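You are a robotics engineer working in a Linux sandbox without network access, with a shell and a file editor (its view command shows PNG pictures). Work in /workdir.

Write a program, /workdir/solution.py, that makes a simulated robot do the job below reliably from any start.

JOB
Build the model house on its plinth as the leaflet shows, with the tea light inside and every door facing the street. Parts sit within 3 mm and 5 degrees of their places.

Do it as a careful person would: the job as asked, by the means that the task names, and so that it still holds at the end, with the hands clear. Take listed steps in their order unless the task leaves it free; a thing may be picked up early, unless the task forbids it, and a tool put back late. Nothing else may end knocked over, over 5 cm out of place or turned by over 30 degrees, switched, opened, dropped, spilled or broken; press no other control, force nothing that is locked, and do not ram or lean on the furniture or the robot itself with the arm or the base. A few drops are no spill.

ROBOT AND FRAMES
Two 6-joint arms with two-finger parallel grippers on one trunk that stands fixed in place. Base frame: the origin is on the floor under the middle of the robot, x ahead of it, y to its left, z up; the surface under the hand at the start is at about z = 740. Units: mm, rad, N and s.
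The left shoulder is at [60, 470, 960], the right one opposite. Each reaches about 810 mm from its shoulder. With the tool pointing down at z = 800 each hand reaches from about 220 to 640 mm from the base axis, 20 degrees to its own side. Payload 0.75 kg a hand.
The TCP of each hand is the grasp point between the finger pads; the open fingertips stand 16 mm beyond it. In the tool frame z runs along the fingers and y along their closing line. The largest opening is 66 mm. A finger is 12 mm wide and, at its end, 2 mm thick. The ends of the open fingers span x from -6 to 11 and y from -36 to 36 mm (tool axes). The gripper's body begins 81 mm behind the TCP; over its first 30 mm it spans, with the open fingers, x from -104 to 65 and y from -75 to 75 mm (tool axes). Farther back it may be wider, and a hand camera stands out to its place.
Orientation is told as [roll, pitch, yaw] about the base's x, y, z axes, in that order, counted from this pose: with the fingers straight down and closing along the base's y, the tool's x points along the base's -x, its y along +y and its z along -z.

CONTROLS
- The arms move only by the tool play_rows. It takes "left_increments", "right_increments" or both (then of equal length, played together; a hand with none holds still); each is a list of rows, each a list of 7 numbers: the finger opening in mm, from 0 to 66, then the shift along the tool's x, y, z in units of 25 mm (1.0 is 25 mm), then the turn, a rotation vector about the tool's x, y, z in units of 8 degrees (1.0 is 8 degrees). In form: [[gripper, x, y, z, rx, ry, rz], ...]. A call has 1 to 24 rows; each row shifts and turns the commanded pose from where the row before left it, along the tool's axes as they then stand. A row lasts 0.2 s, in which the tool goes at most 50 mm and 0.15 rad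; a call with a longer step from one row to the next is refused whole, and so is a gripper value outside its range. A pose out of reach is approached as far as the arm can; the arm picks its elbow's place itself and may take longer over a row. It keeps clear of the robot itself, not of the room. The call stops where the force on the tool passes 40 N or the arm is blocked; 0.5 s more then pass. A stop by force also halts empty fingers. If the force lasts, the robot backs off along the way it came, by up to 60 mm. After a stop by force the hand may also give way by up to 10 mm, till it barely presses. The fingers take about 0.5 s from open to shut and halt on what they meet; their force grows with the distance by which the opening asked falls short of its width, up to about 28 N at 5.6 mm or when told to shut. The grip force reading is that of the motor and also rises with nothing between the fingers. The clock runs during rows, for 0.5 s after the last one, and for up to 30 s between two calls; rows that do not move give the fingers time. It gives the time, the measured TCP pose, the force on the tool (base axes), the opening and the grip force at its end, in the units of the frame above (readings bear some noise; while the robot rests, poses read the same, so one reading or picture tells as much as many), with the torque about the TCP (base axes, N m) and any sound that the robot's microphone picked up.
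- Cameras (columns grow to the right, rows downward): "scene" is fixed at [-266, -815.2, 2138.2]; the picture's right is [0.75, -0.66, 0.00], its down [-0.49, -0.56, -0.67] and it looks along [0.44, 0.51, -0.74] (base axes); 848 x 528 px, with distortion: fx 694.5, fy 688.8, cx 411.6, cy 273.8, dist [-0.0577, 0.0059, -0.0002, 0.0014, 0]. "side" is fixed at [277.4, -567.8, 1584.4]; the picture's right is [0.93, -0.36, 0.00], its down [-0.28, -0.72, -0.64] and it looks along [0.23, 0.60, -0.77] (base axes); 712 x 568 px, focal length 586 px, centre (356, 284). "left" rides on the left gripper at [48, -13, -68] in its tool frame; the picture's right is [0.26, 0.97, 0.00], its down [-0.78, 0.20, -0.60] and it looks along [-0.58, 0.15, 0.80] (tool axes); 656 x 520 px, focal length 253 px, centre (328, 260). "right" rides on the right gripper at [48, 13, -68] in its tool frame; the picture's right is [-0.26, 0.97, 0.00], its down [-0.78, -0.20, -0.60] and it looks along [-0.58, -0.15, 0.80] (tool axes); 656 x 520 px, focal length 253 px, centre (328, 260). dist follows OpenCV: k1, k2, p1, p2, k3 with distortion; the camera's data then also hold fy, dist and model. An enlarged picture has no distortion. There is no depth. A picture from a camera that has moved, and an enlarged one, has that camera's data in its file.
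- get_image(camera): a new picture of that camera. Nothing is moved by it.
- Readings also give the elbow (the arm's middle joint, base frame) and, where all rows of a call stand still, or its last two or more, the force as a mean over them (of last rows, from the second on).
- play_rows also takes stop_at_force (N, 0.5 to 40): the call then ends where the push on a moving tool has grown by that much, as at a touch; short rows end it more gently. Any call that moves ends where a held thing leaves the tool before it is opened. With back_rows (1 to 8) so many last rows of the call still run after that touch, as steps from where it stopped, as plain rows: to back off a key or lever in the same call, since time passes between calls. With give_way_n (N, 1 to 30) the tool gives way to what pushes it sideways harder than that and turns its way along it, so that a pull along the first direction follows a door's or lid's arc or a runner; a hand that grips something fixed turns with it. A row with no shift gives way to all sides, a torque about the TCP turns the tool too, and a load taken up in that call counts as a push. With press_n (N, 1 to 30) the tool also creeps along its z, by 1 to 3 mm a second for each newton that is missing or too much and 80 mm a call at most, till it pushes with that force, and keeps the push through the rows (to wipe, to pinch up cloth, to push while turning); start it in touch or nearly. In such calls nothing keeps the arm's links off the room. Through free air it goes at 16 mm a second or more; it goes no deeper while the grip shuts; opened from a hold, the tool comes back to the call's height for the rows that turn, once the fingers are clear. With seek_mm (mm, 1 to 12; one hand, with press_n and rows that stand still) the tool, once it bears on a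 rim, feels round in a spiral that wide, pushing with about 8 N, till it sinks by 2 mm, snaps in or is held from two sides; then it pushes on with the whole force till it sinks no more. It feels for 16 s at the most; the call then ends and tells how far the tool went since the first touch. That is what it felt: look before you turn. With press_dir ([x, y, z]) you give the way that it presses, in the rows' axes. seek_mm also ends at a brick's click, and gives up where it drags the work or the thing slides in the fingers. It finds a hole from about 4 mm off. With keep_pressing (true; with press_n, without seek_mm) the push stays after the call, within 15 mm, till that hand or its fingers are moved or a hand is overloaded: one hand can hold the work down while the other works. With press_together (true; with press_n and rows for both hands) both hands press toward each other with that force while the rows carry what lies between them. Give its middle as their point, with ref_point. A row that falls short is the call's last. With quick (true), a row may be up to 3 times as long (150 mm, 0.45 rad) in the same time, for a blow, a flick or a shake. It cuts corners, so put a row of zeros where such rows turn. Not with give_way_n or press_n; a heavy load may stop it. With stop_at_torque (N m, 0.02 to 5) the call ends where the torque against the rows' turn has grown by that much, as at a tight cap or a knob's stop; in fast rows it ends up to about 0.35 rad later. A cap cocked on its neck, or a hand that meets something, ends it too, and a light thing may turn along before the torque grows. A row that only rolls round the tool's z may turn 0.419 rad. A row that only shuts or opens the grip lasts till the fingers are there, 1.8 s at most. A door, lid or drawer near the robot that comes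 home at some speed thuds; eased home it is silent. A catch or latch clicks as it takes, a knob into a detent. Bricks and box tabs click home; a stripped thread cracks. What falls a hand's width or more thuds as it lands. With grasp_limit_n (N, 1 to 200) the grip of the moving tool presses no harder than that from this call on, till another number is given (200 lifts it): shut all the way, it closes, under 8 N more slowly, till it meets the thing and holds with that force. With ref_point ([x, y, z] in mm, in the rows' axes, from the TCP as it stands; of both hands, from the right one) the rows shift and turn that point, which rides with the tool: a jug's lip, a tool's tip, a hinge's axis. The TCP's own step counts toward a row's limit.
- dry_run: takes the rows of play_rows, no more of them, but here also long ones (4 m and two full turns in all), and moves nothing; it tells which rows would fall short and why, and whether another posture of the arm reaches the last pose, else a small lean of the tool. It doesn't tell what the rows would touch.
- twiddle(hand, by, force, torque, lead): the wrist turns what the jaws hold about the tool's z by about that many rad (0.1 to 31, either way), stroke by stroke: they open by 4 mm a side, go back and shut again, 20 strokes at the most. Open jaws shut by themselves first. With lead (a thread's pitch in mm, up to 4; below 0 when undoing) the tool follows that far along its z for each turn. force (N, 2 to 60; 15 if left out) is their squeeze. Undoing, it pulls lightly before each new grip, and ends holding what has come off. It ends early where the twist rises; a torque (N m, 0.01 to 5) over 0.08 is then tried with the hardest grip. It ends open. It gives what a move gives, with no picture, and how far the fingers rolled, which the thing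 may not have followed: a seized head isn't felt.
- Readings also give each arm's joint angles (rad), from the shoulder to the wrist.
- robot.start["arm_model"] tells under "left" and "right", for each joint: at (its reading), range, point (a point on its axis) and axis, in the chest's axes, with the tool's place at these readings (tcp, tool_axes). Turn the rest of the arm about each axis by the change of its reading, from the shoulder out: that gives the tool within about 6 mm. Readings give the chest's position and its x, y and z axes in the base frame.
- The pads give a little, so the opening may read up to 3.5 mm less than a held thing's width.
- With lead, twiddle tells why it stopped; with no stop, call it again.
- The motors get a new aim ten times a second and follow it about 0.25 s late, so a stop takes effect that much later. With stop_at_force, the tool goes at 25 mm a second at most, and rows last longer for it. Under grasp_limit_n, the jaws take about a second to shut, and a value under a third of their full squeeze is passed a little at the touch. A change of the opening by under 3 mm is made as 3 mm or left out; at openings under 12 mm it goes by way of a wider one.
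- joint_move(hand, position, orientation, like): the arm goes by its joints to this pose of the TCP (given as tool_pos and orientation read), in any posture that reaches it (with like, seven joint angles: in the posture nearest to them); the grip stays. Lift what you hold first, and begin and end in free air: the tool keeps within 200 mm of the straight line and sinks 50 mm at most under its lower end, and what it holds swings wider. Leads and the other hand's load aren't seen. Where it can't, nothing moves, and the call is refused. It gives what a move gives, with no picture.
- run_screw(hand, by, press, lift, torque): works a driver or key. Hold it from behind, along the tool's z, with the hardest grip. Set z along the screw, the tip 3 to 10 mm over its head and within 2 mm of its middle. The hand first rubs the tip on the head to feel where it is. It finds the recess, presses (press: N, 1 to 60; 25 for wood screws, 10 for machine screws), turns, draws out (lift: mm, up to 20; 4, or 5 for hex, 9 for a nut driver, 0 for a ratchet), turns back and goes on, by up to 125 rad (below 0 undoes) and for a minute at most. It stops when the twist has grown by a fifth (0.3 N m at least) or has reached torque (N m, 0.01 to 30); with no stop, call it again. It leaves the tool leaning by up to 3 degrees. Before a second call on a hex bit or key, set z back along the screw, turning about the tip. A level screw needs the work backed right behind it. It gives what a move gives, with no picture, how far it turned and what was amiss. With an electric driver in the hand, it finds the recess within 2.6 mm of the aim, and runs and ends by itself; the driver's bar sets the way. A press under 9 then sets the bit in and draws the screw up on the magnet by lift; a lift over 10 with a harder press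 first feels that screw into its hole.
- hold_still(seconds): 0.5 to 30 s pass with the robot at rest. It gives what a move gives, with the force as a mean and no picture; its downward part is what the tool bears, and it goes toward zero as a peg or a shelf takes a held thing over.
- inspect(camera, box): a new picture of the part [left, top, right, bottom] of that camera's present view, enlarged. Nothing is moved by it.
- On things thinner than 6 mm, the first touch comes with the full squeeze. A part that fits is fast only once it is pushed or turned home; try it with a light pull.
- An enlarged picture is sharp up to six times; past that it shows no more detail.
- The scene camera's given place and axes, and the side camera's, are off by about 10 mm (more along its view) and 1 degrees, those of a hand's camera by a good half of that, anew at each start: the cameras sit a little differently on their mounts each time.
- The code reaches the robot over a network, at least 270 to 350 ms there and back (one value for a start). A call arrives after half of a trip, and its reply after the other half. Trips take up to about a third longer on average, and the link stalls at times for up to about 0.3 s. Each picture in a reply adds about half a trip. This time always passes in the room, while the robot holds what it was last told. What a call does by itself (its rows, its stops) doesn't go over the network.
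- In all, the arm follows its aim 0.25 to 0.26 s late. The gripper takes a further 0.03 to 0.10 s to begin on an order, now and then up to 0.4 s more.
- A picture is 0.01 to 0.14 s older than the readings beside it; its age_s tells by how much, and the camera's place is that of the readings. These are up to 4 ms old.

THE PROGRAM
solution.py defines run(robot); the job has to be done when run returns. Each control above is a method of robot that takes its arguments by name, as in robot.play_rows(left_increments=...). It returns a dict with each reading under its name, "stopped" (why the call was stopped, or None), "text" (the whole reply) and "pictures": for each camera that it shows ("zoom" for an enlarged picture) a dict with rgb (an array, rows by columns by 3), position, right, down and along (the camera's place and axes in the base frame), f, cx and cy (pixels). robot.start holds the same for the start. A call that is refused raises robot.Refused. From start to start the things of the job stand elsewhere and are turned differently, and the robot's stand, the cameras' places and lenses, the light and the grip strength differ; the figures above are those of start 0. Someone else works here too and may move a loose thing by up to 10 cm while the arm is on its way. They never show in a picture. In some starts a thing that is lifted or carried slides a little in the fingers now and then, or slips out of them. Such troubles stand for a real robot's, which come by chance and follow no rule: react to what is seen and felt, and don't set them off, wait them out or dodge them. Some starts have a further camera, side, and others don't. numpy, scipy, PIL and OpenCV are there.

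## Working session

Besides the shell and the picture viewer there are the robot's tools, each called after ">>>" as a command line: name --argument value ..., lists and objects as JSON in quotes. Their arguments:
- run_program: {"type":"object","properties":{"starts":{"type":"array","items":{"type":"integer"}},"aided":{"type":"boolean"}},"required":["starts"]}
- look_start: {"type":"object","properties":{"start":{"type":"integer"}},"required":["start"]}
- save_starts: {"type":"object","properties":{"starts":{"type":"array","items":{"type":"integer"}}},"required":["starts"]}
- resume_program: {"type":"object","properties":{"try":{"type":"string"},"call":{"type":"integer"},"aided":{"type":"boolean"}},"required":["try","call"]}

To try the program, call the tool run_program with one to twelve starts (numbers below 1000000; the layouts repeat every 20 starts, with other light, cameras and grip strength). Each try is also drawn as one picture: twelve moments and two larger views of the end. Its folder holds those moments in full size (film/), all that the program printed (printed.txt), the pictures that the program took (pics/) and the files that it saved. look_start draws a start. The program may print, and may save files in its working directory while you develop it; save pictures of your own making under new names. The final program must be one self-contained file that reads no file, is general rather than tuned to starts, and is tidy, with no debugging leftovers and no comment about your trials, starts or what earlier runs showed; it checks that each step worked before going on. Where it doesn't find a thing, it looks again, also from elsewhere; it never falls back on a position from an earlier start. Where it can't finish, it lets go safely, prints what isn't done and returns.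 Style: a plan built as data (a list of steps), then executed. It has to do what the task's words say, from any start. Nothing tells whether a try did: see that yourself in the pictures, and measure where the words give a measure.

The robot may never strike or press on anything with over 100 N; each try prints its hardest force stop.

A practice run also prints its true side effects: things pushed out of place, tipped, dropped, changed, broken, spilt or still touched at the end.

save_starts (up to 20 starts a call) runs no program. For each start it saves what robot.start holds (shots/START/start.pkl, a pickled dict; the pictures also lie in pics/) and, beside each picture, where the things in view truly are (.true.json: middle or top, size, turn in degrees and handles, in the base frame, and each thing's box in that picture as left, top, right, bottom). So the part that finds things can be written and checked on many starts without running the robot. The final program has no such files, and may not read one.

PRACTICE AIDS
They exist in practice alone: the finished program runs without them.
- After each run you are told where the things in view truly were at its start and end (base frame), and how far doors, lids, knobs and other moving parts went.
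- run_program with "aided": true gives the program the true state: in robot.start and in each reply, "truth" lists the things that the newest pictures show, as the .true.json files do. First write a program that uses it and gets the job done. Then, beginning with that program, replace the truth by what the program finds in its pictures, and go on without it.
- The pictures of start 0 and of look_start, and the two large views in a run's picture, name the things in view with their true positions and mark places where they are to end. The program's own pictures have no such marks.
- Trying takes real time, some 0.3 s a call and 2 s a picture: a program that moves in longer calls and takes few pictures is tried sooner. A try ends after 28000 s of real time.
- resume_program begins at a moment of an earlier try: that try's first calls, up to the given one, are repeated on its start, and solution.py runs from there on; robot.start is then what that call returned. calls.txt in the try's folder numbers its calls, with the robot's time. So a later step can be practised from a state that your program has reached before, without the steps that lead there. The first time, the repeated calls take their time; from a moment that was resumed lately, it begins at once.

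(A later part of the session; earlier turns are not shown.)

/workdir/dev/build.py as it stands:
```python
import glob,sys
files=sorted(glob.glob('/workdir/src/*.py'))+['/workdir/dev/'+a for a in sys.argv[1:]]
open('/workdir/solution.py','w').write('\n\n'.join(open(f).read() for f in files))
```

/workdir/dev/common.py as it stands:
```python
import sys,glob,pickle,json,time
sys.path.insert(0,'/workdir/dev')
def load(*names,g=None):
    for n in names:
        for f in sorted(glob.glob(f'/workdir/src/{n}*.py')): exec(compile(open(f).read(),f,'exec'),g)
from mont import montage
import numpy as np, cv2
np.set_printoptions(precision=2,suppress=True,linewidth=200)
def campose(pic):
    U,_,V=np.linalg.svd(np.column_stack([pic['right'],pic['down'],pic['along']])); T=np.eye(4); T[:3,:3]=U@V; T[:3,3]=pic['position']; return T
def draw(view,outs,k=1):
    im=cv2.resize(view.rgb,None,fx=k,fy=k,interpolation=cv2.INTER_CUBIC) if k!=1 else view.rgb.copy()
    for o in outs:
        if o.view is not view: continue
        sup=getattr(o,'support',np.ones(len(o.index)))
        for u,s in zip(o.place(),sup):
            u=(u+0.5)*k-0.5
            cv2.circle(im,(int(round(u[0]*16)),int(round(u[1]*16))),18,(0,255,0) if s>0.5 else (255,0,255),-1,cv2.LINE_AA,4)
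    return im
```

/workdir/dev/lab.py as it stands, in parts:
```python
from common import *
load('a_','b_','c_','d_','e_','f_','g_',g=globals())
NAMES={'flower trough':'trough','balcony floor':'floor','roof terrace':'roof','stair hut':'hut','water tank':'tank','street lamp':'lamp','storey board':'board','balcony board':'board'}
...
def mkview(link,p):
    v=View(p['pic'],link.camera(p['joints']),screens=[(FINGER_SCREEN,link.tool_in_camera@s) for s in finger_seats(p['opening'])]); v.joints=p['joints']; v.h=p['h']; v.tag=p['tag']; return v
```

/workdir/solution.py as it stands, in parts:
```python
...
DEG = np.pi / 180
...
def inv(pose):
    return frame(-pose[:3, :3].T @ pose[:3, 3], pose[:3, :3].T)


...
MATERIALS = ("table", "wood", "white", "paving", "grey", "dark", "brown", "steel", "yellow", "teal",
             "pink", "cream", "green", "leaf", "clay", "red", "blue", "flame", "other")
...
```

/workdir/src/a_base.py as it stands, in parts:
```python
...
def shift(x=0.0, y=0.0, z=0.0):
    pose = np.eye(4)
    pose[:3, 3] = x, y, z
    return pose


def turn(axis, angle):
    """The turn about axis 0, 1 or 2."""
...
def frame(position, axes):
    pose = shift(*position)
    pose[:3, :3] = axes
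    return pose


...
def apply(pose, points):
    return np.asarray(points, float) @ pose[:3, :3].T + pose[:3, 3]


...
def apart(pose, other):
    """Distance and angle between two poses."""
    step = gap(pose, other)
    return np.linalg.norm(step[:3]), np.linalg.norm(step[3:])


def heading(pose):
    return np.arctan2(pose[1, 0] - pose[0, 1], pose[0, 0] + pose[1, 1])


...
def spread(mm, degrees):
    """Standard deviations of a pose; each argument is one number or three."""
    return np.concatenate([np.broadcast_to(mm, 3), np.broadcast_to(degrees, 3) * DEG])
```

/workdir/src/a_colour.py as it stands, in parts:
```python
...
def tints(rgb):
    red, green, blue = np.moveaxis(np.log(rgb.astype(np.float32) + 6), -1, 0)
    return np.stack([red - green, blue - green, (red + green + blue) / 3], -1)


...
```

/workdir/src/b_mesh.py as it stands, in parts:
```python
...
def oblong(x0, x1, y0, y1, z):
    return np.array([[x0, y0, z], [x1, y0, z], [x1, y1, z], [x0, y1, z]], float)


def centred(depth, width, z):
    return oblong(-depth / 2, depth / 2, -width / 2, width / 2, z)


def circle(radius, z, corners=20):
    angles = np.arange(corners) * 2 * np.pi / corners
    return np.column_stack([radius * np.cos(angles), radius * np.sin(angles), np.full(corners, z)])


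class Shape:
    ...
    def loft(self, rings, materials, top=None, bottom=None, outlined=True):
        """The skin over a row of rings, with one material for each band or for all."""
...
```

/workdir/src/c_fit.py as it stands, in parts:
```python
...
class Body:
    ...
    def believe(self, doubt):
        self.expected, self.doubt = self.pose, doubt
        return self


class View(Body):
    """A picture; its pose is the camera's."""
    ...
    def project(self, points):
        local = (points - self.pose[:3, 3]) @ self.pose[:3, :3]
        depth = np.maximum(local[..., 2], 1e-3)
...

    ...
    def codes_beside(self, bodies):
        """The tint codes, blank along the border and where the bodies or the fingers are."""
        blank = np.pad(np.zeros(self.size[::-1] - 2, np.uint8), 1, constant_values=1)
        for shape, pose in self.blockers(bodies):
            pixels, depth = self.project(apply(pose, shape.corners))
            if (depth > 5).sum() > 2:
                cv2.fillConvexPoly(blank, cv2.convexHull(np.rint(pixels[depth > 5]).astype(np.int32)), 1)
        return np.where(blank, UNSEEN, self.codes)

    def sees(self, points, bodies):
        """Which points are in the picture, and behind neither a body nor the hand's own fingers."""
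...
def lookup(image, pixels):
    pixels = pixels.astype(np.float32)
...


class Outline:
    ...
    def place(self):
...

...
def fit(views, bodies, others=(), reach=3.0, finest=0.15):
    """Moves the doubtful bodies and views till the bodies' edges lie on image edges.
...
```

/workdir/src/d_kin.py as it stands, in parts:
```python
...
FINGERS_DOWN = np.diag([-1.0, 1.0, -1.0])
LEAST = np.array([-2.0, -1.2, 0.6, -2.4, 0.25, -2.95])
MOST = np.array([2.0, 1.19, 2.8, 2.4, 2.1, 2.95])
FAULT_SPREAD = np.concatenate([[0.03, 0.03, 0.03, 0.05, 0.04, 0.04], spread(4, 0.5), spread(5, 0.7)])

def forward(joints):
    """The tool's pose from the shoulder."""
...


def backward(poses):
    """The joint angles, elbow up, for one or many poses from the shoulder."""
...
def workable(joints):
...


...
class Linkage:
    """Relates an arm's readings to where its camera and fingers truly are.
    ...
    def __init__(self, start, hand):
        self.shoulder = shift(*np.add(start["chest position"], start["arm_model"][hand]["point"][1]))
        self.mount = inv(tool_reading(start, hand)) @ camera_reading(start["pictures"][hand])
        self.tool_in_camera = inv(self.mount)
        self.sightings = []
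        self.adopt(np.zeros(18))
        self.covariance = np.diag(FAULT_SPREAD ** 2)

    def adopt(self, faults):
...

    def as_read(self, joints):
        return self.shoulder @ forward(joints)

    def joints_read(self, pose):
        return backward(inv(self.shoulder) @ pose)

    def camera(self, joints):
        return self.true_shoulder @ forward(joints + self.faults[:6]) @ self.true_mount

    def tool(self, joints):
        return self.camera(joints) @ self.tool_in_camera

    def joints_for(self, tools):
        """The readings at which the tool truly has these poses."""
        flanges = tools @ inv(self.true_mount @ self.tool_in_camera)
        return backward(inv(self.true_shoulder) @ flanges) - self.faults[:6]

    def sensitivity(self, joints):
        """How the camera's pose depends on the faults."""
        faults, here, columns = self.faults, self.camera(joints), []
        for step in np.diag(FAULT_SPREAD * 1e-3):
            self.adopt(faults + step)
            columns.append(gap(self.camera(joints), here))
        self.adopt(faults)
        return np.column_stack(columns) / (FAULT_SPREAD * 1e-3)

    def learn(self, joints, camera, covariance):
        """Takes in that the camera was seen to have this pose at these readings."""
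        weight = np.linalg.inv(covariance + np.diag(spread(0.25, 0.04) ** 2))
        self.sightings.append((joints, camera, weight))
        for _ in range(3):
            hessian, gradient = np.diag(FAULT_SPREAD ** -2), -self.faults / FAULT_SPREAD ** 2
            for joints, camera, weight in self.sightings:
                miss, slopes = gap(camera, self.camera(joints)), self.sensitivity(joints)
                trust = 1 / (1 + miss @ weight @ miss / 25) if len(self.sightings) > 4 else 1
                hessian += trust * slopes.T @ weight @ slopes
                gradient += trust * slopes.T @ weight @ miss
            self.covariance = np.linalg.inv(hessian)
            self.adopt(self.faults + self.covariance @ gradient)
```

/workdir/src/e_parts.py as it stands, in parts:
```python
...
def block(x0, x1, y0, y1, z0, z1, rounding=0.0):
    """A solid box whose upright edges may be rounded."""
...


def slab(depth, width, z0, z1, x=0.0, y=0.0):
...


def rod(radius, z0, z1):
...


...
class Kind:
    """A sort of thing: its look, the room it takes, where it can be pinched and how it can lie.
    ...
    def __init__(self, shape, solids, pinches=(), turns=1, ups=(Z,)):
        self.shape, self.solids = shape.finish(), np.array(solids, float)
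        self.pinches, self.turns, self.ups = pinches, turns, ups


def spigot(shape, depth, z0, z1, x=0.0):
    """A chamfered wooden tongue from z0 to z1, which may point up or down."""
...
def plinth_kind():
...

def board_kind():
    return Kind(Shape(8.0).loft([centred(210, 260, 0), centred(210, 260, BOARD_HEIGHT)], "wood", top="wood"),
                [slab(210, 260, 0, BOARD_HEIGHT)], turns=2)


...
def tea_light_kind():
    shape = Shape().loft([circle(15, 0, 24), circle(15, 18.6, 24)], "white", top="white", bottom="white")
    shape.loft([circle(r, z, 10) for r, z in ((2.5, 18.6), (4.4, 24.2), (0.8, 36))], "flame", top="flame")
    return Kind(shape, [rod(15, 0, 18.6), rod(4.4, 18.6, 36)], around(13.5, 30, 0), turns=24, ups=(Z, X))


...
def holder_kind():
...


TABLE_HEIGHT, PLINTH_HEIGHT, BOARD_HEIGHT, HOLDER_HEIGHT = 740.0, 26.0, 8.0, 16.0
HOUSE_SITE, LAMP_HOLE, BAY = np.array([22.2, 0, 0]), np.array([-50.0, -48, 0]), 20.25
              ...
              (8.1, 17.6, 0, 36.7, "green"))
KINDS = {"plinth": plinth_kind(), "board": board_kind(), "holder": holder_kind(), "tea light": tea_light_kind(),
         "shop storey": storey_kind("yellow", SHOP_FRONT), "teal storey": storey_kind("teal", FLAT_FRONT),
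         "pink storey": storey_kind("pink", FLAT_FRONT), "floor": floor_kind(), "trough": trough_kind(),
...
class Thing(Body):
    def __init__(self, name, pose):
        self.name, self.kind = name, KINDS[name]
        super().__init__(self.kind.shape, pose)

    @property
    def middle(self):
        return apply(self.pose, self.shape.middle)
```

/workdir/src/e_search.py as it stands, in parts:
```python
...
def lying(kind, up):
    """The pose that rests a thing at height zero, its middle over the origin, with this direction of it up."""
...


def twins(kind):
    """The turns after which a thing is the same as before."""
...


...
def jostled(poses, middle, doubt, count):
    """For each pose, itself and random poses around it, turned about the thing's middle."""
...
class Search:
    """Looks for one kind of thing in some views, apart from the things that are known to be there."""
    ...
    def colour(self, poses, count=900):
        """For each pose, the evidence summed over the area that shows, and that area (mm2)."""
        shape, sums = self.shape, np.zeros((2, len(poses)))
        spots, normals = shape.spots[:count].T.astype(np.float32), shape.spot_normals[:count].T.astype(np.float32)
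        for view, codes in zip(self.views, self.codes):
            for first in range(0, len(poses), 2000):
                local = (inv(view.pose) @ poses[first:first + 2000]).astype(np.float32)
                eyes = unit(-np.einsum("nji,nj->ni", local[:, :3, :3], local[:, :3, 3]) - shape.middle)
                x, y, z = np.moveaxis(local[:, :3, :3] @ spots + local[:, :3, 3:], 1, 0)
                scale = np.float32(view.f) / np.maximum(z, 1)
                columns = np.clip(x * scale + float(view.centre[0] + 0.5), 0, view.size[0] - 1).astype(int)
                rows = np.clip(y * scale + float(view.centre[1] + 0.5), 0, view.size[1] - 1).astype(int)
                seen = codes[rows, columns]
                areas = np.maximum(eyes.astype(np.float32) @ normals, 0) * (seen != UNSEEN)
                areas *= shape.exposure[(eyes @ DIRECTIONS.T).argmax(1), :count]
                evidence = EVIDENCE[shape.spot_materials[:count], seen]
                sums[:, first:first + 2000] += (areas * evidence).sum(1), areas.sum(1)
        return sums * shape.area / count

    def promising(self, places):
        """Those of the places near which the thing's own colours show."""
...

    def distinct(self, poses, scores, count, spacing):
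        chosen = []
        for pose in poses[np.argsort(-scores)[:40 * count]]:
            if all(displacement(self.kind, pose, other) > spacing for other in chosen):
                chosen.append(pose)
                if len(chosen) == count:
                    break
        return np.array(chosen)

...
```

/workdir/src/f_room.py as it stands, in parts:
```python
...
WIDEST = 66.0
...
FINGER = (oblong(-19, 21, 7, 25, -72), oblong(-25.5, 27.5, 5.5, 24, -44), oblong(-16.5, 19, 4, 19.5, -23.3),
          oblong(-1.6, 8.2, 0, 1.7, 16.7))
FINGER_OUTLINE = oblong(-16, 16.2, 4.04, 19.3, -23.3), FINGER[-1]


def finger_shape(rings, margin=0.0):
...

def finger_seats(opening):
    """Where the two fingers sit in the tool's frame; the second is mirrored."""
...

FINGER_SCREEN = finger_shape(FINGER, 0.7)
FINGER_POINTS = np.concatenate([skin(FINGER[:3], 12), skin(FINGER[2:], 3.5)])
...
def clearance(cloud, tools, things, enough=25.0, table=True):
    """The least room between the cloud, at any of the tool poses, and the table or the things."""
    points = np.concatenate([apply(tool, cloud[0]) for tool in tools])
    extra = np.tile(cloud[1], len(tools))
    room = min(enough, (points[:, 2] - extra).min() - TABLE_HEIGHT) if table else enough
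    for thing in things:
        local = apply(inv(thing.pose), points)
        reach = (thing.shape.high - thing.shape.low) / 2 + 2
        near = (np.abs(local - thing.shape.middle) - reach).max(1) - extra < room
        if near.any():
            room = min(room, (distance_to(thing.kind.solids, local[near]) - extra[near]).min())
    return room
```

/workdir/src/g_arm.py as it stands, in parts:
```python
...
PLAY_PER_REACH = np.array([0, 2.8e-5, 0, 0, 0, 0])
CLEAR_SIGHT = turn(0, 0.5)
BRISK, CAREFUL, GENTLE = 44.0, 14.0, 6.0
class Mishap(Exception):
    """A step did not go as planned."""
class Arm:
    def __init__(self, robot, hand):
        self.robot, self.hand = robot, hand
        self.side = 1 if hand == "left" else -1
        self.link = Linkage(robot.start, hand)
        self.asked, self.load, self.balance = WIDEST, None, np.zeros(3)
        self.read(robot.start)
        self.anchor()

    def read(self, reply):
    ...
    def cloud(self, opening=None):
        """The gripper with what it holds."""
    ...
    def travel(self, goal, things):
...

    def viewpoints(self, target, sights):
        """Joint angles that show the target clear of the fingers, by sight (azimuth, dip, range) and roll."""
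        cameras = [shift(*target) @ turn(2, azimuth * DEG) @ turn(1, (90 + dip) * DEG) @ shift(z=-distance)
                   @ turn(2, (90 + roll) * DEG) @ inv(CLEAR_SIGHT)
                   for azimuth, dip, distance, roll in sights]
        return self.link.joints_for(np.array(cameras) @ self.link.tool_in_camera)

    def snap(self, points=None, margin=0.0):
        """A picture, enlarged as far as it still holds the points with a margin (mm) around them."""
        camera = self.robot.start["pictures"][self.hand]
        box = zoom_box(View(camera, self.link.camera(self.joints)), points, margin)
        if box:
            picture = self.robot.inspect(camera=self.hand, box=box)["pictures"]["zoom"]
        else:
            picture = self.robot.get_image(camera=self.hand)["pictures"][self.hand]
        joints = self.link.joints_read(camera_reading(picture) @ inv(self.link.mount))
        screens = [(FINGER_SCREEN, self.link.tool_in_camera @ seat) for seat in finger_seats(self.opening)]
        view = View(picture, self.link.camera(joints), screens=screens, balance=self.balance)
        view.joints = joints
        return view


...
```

View /tmp/v.png

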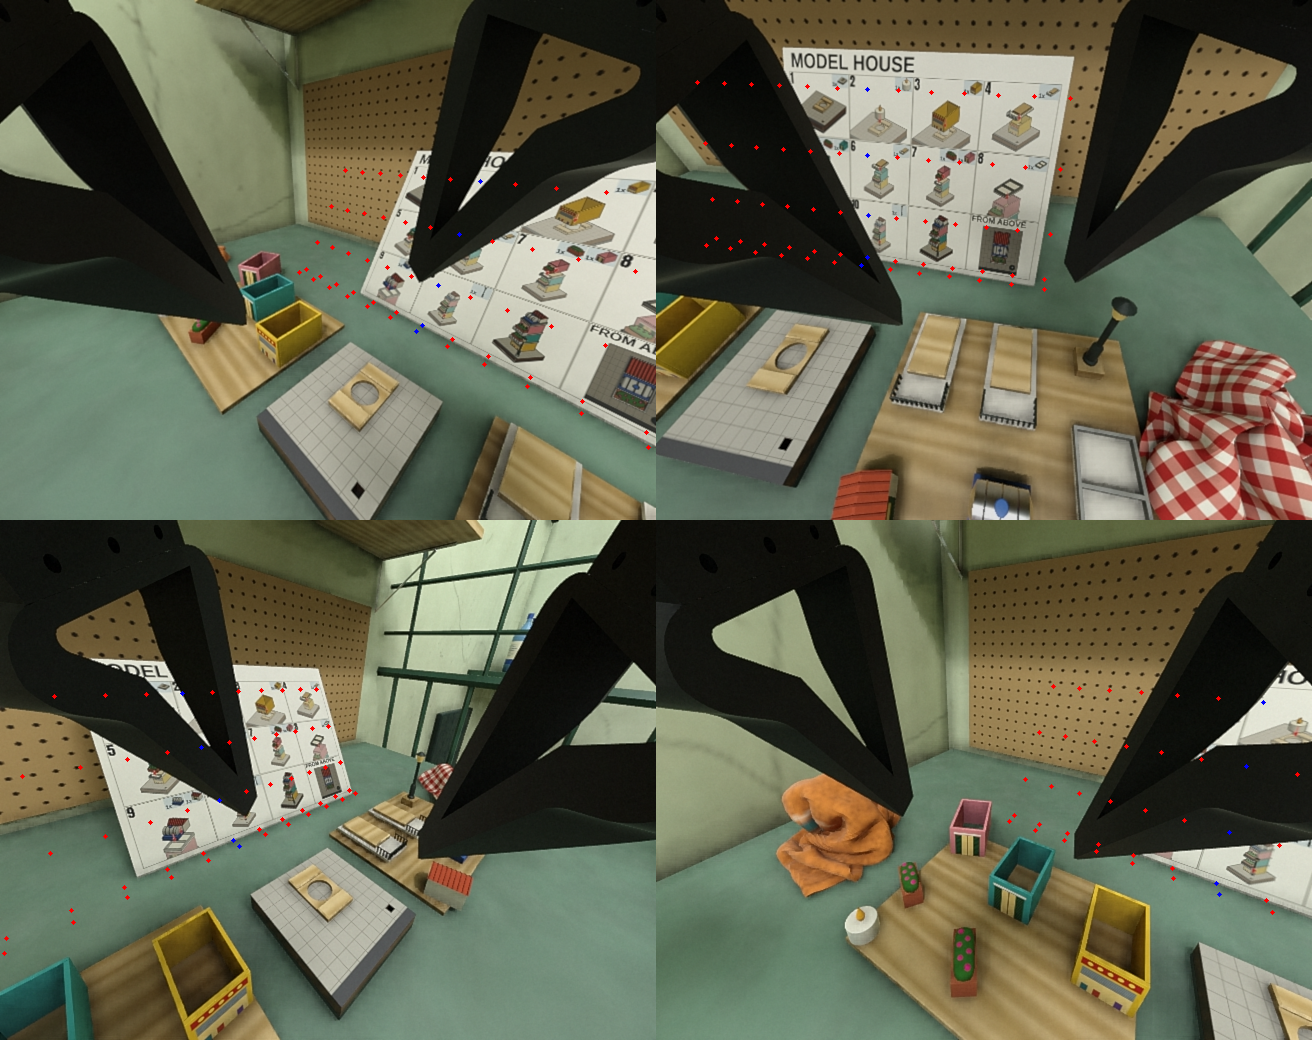

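```bash
cd /workdir; python3 - <<'E'
p='src/d_kin.py'; s=open(p).read()
s=s.replace("spread(4, 0.5), spread(5, 0.7)])","spread((50, 50, 6), (0.5, 0.5, 10)),\n                               spread(5, 0.7)])")
s=s.replace("        self.tool_in_camera = inv(self.mount)\n","")
s=s.replace("        self.covariance = np.diag(FAULT_SPREAD ** 2)\n","")
a=s.index("    def as_read"); b=s.index("    def sensitivity")
s=s[:a]+'''    def joints_read(self, pose):
        return backward(inv(self.shoulder) @ pose)

    def tool(self, joints):
        return self.true_shoulder @ forward(joints + self.faults[:6])

    def camera(self, joints):
        return self.tool(joints) @ self.true_mount

    def joints_for(self, tools):
        """The readings at which the tool truly has these poses."""
        return backward(inv(self.true_shoulder) @ tools) - self.faults[:6]

'''+s[b:]
s=s.replace('''            self.covariance = np.linalg.inv(hessian)
            self.adopt(self.faults + self.covariance @ gradient)''','''            self.adopt(self.faults + np.linalg.solve(hessian, gradient))''')
open(p,'w').write(s)
p='src/g_arm.py'; s=open(p).read()
s=s.replace("CLEAR_SIGHT = turn(0, 0.5)","CLEAR_SIGHT = turn(0, 0.42)").replace("@ self.link.tool_in_camera)","@ inv(self.link.true_mount))").replace("self.link.tool_in_camera @ seat","inv(self.link.true_mount) @ seat")
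s=s.replace("self.asked, self.load, self.balance = WIDEST, None, np.zeros(3)","self.asked, self.load, self.paving = WIDEST, None, USUAL_PAVING").replace("balance=self.balance","paving=self.paving")
open(p,'w').write(s)
p='src/f_room.py'; s=open(p).read()
s=s.replace("FINGER_OUTLINE = oblong(-16, 16.2, 4.04, 19.3, -23.3), FINGER[-1]\n","").replace("finger_shape(FINGER, 0.7)","finger_shape(FINGER, 1.2)")
s=s.replace('''        reach = (thing.shape.high - thing.shape.low) / 2 + 2
        near = (np.abs(local - thing.shape.middle) - reach).max(1) - extra < room
''','''        near = np.maximum(thing.kind.low - local, local - thing.kind.high).max(1) - extra < room
''')
open(p,'w').write(s)
p='src/e_parts.py'; s=open(p).read()
s=s.replace('''        self.pinches, self.turns, self.ups = pinches, turns, ups
''','''        self.pinches, self.turns, self.ups = pinches, turns, ups
        self.low = (self.solids[:, :3] - self.solids[:, 3:6]).min(0)
        self.high = (self.solids[:, :3] + self.solids[:, 3:6]).max(0)
''')
s=s.replace('''def board_kind():''','''def surround_kind():
    """The bounds of the work area around the plinth: the leaflet leans behind it, and other things lie beside it."""
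    shape = Shape(40.0).loft([oblong(208, 400, -600, 600, -PLINTH_HEIGHT), oblong(350, 400, -600, 600, 300)], "white")
    solids = [block(195 + 25 * i, 450, -600, 600, -PLINTH_HEIGHT, 30 + 60 * i) for i in range(7)]
    return Kind(shape, solids + [slab(400, 200, -PLINTH_HEIGHT, 75, 50, y) for y in (-545, 545)])


def unexplored_kind():
    """The room that parts may take up, till they have been seen."""
    return Kind(Shape(200.0).loft([centred(400, 1000, z) for z in (0, 135)], "white"), [slab(400, 1000, 0, 135)])


def board_kind():''')
s=s.replace('''KINDS = {"plinth": plinth_kind(), "board": board_kind(), "holder": holder_kind(), "tea light": tea_light_kind(),
''','''KINDS = {"plinth": plinth_kind(), "surround": surround_kind(), "unexplored": unexplored_kind(),
         "board": board_kind(), "holder": holder_kind(), "tea light": tea_light_kind(),
''')
s=s.replace("circle(15, 0, 24), circle(15, 18.6, 24)","circle(15, 1.2, 24), circle(15, 19.8, 24)").replace("((2.5, 18.6), (4.4, 24.2), (0.8, 36))","((2.5, 19.8), (4.4, 25.2), (0.8, 36))").replace("[rod(15, 0, 18.6), rod(4.4, 18.6, 36)]","[rod(15, 0, 19.8), rod(4.4, 19.8, 36)]")
s=s.replace("740.0, 26.0, 8.0, 16.0","740.0, 26.0, 8.0, 15.5")
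open(p,'w').write(s)
p='src/c_fit.py'; s=open(p).read()
s=s.replace("self.project(apply(pose, shape.corners))\n            if (depth","self.project(apply(pose, np.concatenate([shape.corners, shape.points])))\n            if (depth")
open(p,'w').write(s)
E
sed -i 's/link.tool_in_camera@s/inv(link.true_mount)@s/' dev/lab.py
cat > dev/s3.py <<'E'
from lab import *
st=pickle.load(open('shots/0/start.pkl','rb'))
class R: start=st
a=Arm(R,'right'); k=a.link; P=np.array([548,-22,766.]); pl=Thing('plinth',shift(*P)); U=Thing('unexplored',shift(560,0,740))
def info(q):
    cam=k.camera(q); S=k.sensitivity(q); r=cam[:3,3]-P; d=np.linalg.norm(r)
    A=np.eye(6); A[:3,3:]=-np.array([[0,-r[2],r[1]],[r[2],0,-r[0]],[-r[1],r[0],0]])
    C=A@np.diag(spread(0.15*d/270,0.06*d/270)**2)@A.T+np.diag(spread(.3,.05)**2)
    return S.T@np.linalg.inv(C)@S
C=[]
for s in itertools.product(range(-10,111,20),(40,55,70,85),(240,280,330),range(-180,180,30)):
    q=a.viewpoints(P,[s])[0]
    if not((q>LEAST+.15)&(q<MOST-.15)).all(): continue
    if clearance(a.cloud(),[k.tool(q)],[U,Thing('surround',pl.pose)])<20: continue
    v=View(st['pictures']['right'],k.camera(q),screens=[(FINGER_SCREEN,inv(k.true_mount)@x) for x in finger_seats(66)])
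    if v.sees(apply(pl.pose,pl.shape.points[::5]),[]).mean()<.97: continue
    C.append((s,q,info(q)))
print(len(C))
W=[k.joints_for(shift(*p)@turn(1,-th*DEG)@turn(2,f)@frame([0,0,0],FINGERS_DOWN)) for p in((570,-22,800),(570,-22,950),(500,-300,770),(640,-200,770),(350,-50,770)) for th,f in((45,0),(45,2.9),(20,1.5))]
SW=[k.sensitivity(q) for q in W]
def cost(H):
    c=np.linalg.inv(H); return np.sqrt(np.mean([np.trace((s@c@s.T)[:3,:3]) for s in SW])), np.sqrt(np.diag(c)[12:15])
q0=a.viewpoints(P,[(40,60,380,180)])[0]; print(q0); H0=np.diag(FAULT_SPREAD**-2)+info(q0)
for n in(3,4):
    ch=[0]*n
    for it in range(3):
        for j in range(n):
            H=H0+sum(C[i][2] for m,i in enumerate(ch) if m!=j)
            ch[j]=min(range(len(C)),key=lambda i:(lambda c:c[0]+np.linalg.norm(c[1]))(cost(H+C[i][2])))
    print([(C[i][0],C[i][1].round(1)) for i in ch],cost(H0+sum(C[i][2] for i in ch)))
for s in((50,55,400,180),(10,75,400,180),(-30,55,400,180)):
    q=a.viewpoints([560,-262,750],[s])[0]; print(q,clearance(a.cloud(),[k.tool(q)],[U],200))
E
python3 dev/s3.py
```

```text
199
[ 0.79  0.01  1.89 -0.13  0.5   3.06]
[((70, 40, 280, 0), array([ 0.5,  0.4,  1.6,  0.7,  0.7, -1.4])), ((110, 55, 280, -150), array([0.3, 0.9, 0.8, 0.8, 1.4, 1.7])), ((-10, 40, 330, -150), array([ 1.4,  0.9,  0.9, -1.1,  1.5, -1.1]))] (np.float64(0.7401886766945593), array([0.34, 0.62, 0.49]))
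[((90, 40, 280, 0), array([ 0.4,  0.7,  1.1,  0.7,  1.1, -1.7])), ((110, 55, 280, -150), array([0.3, 0.9, 0.8, 0.8, 1.4, 1.7])), ((-10, 40, 330, -150), array([ 1.4,  0.9,  0.9, -1.1,  1.5, -1.1])), ((-10, 40, 280, 0), array([ 1.1,  0.8,  1. , -0.7,  1.3,  1.2]))] (np.float64(0.5957011849714432), array([0.28, 0.59, 0.41]))
[-0.25 -0.17  2.21  0.97  0.94  1.23] 101.87201390880648
[ 0.53 -0.06  1.73 -0.19  1.02 -2.98] 159.2703889801587
[ 1.12  0.31  1.59 -0.84  1.4  -1.54] 101.8720139088066
```

```bash
cd /workdir; python3 - <<'E'
p='src/e_search.py'; s=open(p).read()
a=s.index("    def distinct")
s=s[:a]+'''    def distinct(self, poses, scores, count, spacing, crowd=6):
        """The best poses that differ by the spacing, with no more than a crowd in any one place."""
        poses, chosen = poses[np.argsort(-scores)], []
        middles, corners = poses[:, :3] @ [*self.shape.middle, 1], self.shape.corners[:16]
        placed = corners @ poses[:, :3, :3].transpose(0, 2, 1) + poses[:, None, :3, 3]
        free, neighbours = np.ones(len(poses), bool), np.zeros(len(poses))
        while free.any() and len(chosen) < count:
            index = free.argmax()
            chosen.append(poses[index])
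            neighbours += np.linalg.norm(middles - middles[index], axis=1) < self.shape.radius
            free &= neighbours < crowd
            for twin in twins(self.kind):
                free &= np.linalg.norm(placed - apply(poses[index] @ twin, corners), axis=2).max(1) > spacing
        return np.array(chosen)

    def at_rest(self, low, high, level):
        """The likeliest poses in which the thing rests within the box from low to high, at level(places)."""
        pitch = np.clip(np.sort(self.shape.high - self.shape.low)[1] / 7, 4, 14)
        places = np.array([[x, y, 0] for x in np.arange(low[0], high[0], pitch)
                           for y in np.arange(low[1], high[1], pitch)])
        places[:, 2] = level(places)
        places = self.promising(places)
        stances = [turn(2, yaw * DEG) @ lying(self.kind, up) for up in self.kind.ups
                   for yaw in range(0, 360 // self.kind.turns if abs(up[2]) > 0.5 else 360, 20)]
        poses = np.tile(stances, (len(places), 1, 1))
        poses[:, :3, 3] += np.repeat(places, len(stances), 0)
        poses = poses[np.argsort(-self.colour(poses, 64)[0])[:6000]]
        return self.distinct(poses, self.colour(poses, 300)[0], 21, 0.4 * self.shape.radius, 7)

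    def lowest(self, poses):
        return (poses[..., 2, :3] @ self.shape.corners.T).min(-1) + poses[..., 2, 3]

    def climb(self, poses, doubt, leeway, rounds):
        """Improves each pose by trial, while its lowest corner rises or sinks by the leeway at most."""
        start = self.lowest(poses)[:, None]
        for share in np.geomspace(1, 0.15, rounds):
            tried = jostled(poses, self.shape.middle, doubt * share, 36)
            rise = self.lowest(tried) - start
            tried[..., 2, 3] += np.clip(rise, -leeway, leeway) - rise
            scores = self.colour(tried.reshape(-1, 4, 4), 450)[0].reshape(len(poses), -1)
            poses, scores = tried[np.arange(len(poses)), scores.argmax(1)], scores.max(1)
        return poses, scores

    def fitted(self, pose, doubt, reach=2.5):
        """The thing, fitted to the edges from this pose on and rated."""
        thing = Thing(self.name, pose).believe(doubt)
        outlines = fit(self.views, [thing], self.known, reach, finest=0.25)
        evidence, thing.shown = self.colour(thing.pose[None])[:, 0]
        thing.colour = evidence / max(thing.shown, 1) / self.kind.vividness
        thing.edges = np.concatenate([[0], *(outline.support for outline in outlines)]).mean()
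        thing.merit = np.sqrt(thing.shown) * thing.quality
        return thing.believe(None)

    def best(self, poses, doubt, leeway):
        """The best thing that comes of these rough poses, and of the best of them turned end for end."""
        poses = self.distinct(*self.climb(poses, doubt, leeway, 14), 6, 5, 2)
        leader = max((self.fitted(pose, spread(4, 6)) for pose in poses), key=lambda thing: thing.merit)
        middle = shift(*self.shape.middle)
        poses = np.array([leader.pose @ middle @ turn(axis, np.pi) @ inv(middle) for axis in range(3)])
        poses = self.climb(poses, doubt / 2, 4, 8)[0]
        return max([leader, *(self.fitted(pose, spread(4, 6)) for pose in poses)], key=lambda thing: thing.merit)
'''
open(p,'w').write(s)
p='src/e_parts.py'; s=open(p).read()
s=s.replace('''        self.high = (self.solids[:, :3] + self.solids[:, 3:6]).max(0)
''','''        self.high = (self.solids[:, :3] + self.solids[:, 3:6]).max(0)
        self.vividness = EVIDENCE.max(1)[self.shape.spot_materials].mean()
''')
s+='''
    @property
    def quality(self):
        """How well it matches the pictures that it was found in, from about 0 to 1."""
        return 0.35 * self.colour + 0.65 * self.edges
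'''
open(p,'w').write(s)
p='src/g_arm.py'; s=open(p).read()
a=s.index("    def viewpoints"); b=s.index("    def snap")
s=s[:a]+'''    def viewpoint(self, target, sight, things):
        """Joint angles that show the target clear of the fingers, as nearly as can be from this sight.

        A sight is azimuth, dip, range and roll, as for the right arm; the left one mirrors it.
        """
        changes = sorted(itertools.product(range(-2, 3), repeat=4), key=lambda change: np.dot(change, change))
        cameras = [shift(*target) @ turn(2, -self.side * azimuth * DEG) @ turn(1, (90 + dip) * DEG)
                   @ shift(z=-distance) @ turn(2, (90 - self.side * roll) * DEG) @ inv(CLEAR_SIGHT)
                   for azimuth, dip, distance, roll in sight + np.array(changes) * (15, 10, 30, 20)]
        tools = np.array(cameras) @ inv(self.link.true_mount)
        joints, cloud = self.link.joints_for(tools), self.cloud()
        for index in np.flatnonzero(workable(joints)):
            if clearance(cloud, tools[index][None], things) >= 15:
                return joints[index]
        raise Mishap(f"the {self.hand} camera finds no viewpoint")

'''+s[b:]
open(p,'w').write(s)
E
cat > src/h_site.py <<'E'
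# ----------------------------------------------------------------------------------------------
# What is where on the table
# ----------------------------------------------------------------------------------------------

AHEAD = np.array([550.0, 0.0, TABLE_HEIGHT])
PLINTH_SIGHTS = (40, 60, 380, 170), (110, 55, 280, -150), (90, 40, 280, 0), (-10, 40, 280, 0), (-10, 40, 330, -150)
SURVEY_SIGHTS = (-30, 55, 400, 180), (10, 75, 400, -160), (50, 55, 400, 180)
CONVINCING = 0.55
Area = namedtuple("Area", "views low high")


class Site:
    def __init__(self, arms):
        self.arms, self.plinth = arms, None
        self.fixtures, self.parts = [], []
        self.unexplored = [Thing("unexplored", shift(*AHEAD))]

    @property
    def things(self):
        return self.fixtures + self.parts

    def obstacles(self, but=None):
        return [thing for thing in self.things + self.unexplored if thing is not but]

    def level(self, places):
        """The height of the table, or of the board or plinth on it, at these places."""
        levels = np.full(len(places), TABLE_HEIGHT)
        for thing in self.fixtures:
            if thing.name in ("board", "plinth"):
                middle, half = thing.kind.solids[0, :3], thing.kind.solids[0, 3:6]
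                over = (np.abs(apply(inv(thing.pose), places) - middle)[:, :2] < half[:2]).all(1)
                levels[over] = thing.pose[2, 3] + middle[2] + half[2]
        return levels

    def look(self, arm, target, sight, points=None, margin=0.0):
        arm.travel(arm.viewpoint(target, sight, self.obstacles()), self.obstacles())
        return arm.snap(points, margin)

    def calibrate(self, arm):
        """Looks at the plinth from several sides, to find it and to learn the arm's faults."""
        pavings = []
        for sight in PLINTH_SIGHTS * 2:
            target = self.plinth.middle if self.plinth else AHEAD
            known = self.plinth and arm.link.sightings
            view = self.look(arm, target, sight, self.plinth.corners if known else None, 45)
            search = Search("plinth", [view], [])
            reach = 90 if self.plinth else 140
            rough = search.at_rest(target - reach, target + reach, lambda places: TABLE_HEIGHT)
            seen = search.best(rough, spread(12, 4), 40)
            if seen.quality < CONVINCING + 0.1:
                continue
            if not self.plinth:
                level = shift(*seen.pose[:2, 3], TABLE_HEIGHT + PLINTH_HEIGHT) @ turn(2, heading(seen.pose))
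                self.plinth = Thing("plinth", level)
                self.fixtures += [self.plinth, Thing("surround", shift(*level[:3, 3]))]
            view.pose = self.plinth.pose @ inv(seen.pose) @ view.pose
            fit([view.believe(spread(10, 3))], [self.plinth], reach=0.6)
            arm.link.learn(view.joints, view.pose, view.covariance)
            pavings.append(self.paving_in(view))
            arm.paving = np.median(pavings, 0)
            if len(pavings) == len(PLINTH_SIGHTS):
                return
        if len(pavings) < 3:
            raise Mishap(f"the {arm.hand} camera does not make out the plinth")

    def paving_in(self, view):
        shape = self.plinth.shape
        spots = apply(self.plinth.pose, shape.spots[shape.spot_materials == MATERIALS.index("paving")])
        pixels = view.project(spots[view.sees(spots, [self.plinth])])[0]
        return np.median(tints(lookup(view.rgb, pixels[None])[0]), 0)

    def survey(self, arm, middle, half):
        """Pictures of a square of the table from three sides."""
        low, high = middle - [half, half, 0], middle + [half, half, 0]
        corners = np.concatenate([oblong(low[0], high[0], low[1], high[1], middle[2] + z) for z in (0, 60)])
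        return Area([self.look(arm, middle + 10 * Z, sight, corners, 20) for sight in SURVEY_SIGHTS], low, high)

    def offer(self, name, area):
        search = Search(name, area.views, self.things)
        rough = search.at_rest(area.low, area.high, self.level)
        return search.best(rough, spread(5, 10 if search.kind.pinches else (0.1, 0.1, 6)), 6) if len(rough) else None

    def census(self, names, areas):
        """Finds the named things in the areas, the plainest first. Gives the names of those not found."""
        missing, offers = list(names), {}
        while missing:
            for key in itertools.product(dict.fromkeys(missing), range(len(areas))):
                if key not in offers:
                    offers[key] = self.offer(key[0], areas[key[1]])
            key = max(offers, key=lambda key: offers[key].quality if offers[key] else 0)
            found = offers[key]
            if not found or found.quality < CONVINCING:
                break
            (self.parts if found.kind.pinches else self.fixtures).append(found)
            missing.remove(found.name)
            offers = {key: offer for key, offer in offers.items() if key[0] in missing and not (
                offer and np.linalg.norm(offer.middle - found.middle) < offer.shape.radius + found.shape.radius)}
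        return missing
E
python3 - <<'E'
p='/workdir/src/e_parts.py'; s=open(p).read()
s=s.replace('''    @property
    def quality''','''    @property
    def corners(self):
        return apply(self.pose, self.shape.corners)

    @property
    def quality''')
open(p,'w').write(s)
E
cat > dev/d2.py <<'E'
# offline test of the plinth finder on runs/007
from lab import *
PL=shift(548,-22,766)
for s in map(int,sys.argv[1:]):
    st,P=pickle.load(open(f'runs/007_start{s}/log.pkl','rb')); plinth=None
    for h in('right','left'):
        k=Linkage(st,h); out=[]
        for p in [p for p in P if p['h']==h and p['tag']!='board']:
            t0=time.time(); v=mkview(k,p); S=Search('plinth',[v],[]); tg=plinth.middle if plinth else np.array([550,0,740.]); r=90 if plinth else 140
            seen=S.best(S.at_rest(tg-r,tg+r,lambda p:740),spread(12,4),40)
            out.append(f'{seen.colour:.2f}/{seen.edges:.2f} d{np.linalg.norm(seen.pose[:3,3]-(plinth.pose if plinth else PL)[:3,3]):.0f}')
            if seen.quality<.65: out[-1]+='!'; continue
            if not plinth: plinth=Thing('plinth',shift(*seen.pose[:2,3],766)@turn(2,heading(seen.pose)))
            v.pose=plinth.pose@inv(seen.pose)@v.pose; fit([v.believe(spread(10,3))],[plinth],reach=.6); k.learn(v.joints,v.pose,v.covariance)
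        print(s,h[0],out,np.array([apart(c,k.camera(q))[0] for q,c,w in k.sightings]),f'{time.time()-t0:.1f}s')
E
sed -i "s/load('a_','b_','c_','d_','e_','f_','g_',g=globals())/load('a_','b_','c_','d_','e_','f_','g_','h_',g=globals())/" dev/lab.py
(python3 dev/d2.py 0 1 2 3 4 > /tmp/a.txt &  python3 dev/d2.py 5 6 7 8 9 > /tmp/b.txt; wait); cat /tmp/a.txt /tmp/b.txt
```

```text
0 r ['0.91/0.78 d14', '0.95/0.84 d5', '0.96/0.83 d1', '0.96/0.82 d1'] [0.67 0.13 0.23 0.16] 0.5s
0 l ['0.90/0.77 d23', '0.96/0.85 d8', '0.97/0.83 d7', '0.96/0.83 d0'] [0.8  0.4  0.13 0.23] 0.5s
1 r ['0.90/0.77 d8', '0.96/0.84 d4', '0.96/0.82 d4', '0.97/0.83 d0'] [0.42 0.34 0.03 0.26] 0.7s
1 l ['0.93/0.79 d8', '0.96/0.85 d5', '0.97/0.83 d6', '0.97/0.84 d0'] [0.44 0.15 0.28 0.12] 0.8s
2 r ['0.84/0.76 d14', '0.96/0.84 d6', '0.95/0.81 d2', '0.96/0.81 d1'] [0.92 0.12 0.18 0.38] 0.8s
2 l ['0.94/0.76 d14', '0.95/0.85 d5', '0.98/0.83 d2', '0.96/0.83 d0'] [0.99 0.1  0.31 0.14] 0.9s
3 r ['0.84/0.79 d22', '0.84/0.40 d21!', '0.96/0.82 d11', '0.96/0.84 d1'] [0.28 0.11 0.15] 0.5s
3 l ['0.94/0.77 d16', '0.95/0.85 d6', '0.97/0.83 d2', '0.95/0.84 d0'] [0.49 0.15 0.28 0.17] 0.8s
4 r ['0.88/0.79 d12', '0.96/0.85 d10', '0.96/0.83 d3', '0.97/0.84 d0'] [0.37 0.09 0.13 0.11] 0.8s
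4 l ['0.86/0.76 d14', '0.94/0.85 d20', '0.96/0.83 d4', '0.95/0.84 d1'] [0.76 0.22 0.21 0.27] 0.7s
5 r ['0.82/0.71 d21', '0.92/0.83 d12', '0.92/0.80 d6', '0.95/0.79 d0'] [1.52 0.19 0.24 0.13] 0.8s
5 l ['0.91/0.75 d23', '0.96/0.84 d1', '0.98/0.82 d4', '0.97/0.82 d0'] [0.66 0.09 0.33 0.13] 1.0s
6 r ['0.87/0.77 d27', '0.94/0.85 d22', '0.97/0.82 d5', '0.95/0.83 d1'] [0.92 0.14 0.11 0.16] 0.8s
6 l ['0.95/0.77 d38', '0.96/0.84 d11', '0.97/0.83 d4', '0.97/0.83 d2'] [1.   0.41 0.54 0.38] 0.8s
7 r ['0.94/0.77 d14', '0.97/0.85 d8', '0.96/0.82 d7', '0.96/0.82 d0'] [0.59 0.09 0.16 0.19] 0.8s
7 l ['0.92/0.78 d21', '0.95/0.85 d10', '0.98/0.84 d1', '0.96/0.84 d1'] [0.19 0.07 0.07 0.08] 0.6s
8 r ['0.83/0.80 d4', '0.95/0.85 d4', '0.96/0.84 d3', '0.97/0.85 d0'] [0.65 0.16 0.22 0.1 ] 1.0s
8 l ['0.94/0.76 d17', '0.96/0.85 d15', '0.98/0.82 d5', '0.96/0.84 d1'] [1.24 0.42 0.11 0.37] 0.8s
9 r ['0.93/0.80 d9', '0.96/0.85 d4', '0.97/0.84 d9', '0.96/0.84 d1'] [0.49 0.16 0.26 0.11] 0.7s
9 l ['0.91/0.75 d22', '0.95/0.85 d18', '0.97/0.83 d4', '0.97/0.83 d1'] [1.18 0.22 0.1  0.26] 0.5s
```

```bash
cd /workdir; python3 - <<'E'
p='src/e_search.py'; s=open(p).read()
s=s.replace('''(seen != UNSEEN)
''','''(seen != UNSEEN) * (scale * 300 / view.f) ** 2
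''').replace("and that area (mm2).","and that area (mm2 at 300 mm).")
open(p,'w').write(s)
E
(python3 dev/d2.py 0 1 2 3 4 > /tmp/a.txt &  python3 dev/d2.py 5 6 7 8 9 > /tmp/b.txt; wait); cat /tmp/a.txt /tmp/b.txt | grep '!' 
cat > dev/log.py <<'E'
import pickle, time
LOG=[]; NOTES=open('notes.txt','w',buffering=1); np.set_printoptions(precision=2,suppress=True,linewidth=200)
def note(*a): print(*a,file=NOTES)
def pack(v): return dict(pic=dict(rgb=v.rgb,f=v.f,cx=v.centre[0]+.5,cy=v.centre[1]+.5),pose=v.pose,seats=[s for _,s in v.screens],paving=v.paving,joints=v.joints)
E
cat > dev/e6.py <<'E'
def run(robot):
    arms={h:Arm(robot,h) for h in('right','left')}; site=Site(arms); areas=[]
    park=lambda a: a.travel(a.link.joints_for(frame([330,a.side*330,1000.],FINGERS_DOWN)),site.obstacles())
    park(arms['left'])
    for h,a in arms.items():
        site.calibrate(a); note(h,np.array([apart(c,a.link.camera(q))[0] for q,c,w in a.link.sightings]),a.paving)
        areas.append(site.survey(a,site.plinth.middle*[1,1,0]+[15,a.side*255,740],185)); park(a)
    pickle.dump((site.plinth.pose,[([pack(v) for v in A.views],A.low,A.high) for A in areas],{h:a.link.faults for h,a in arms.items()}),open('log.pkl','wb'))
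E
python3 dev/build.py log.py e6.py
```

```text
(no output)
```

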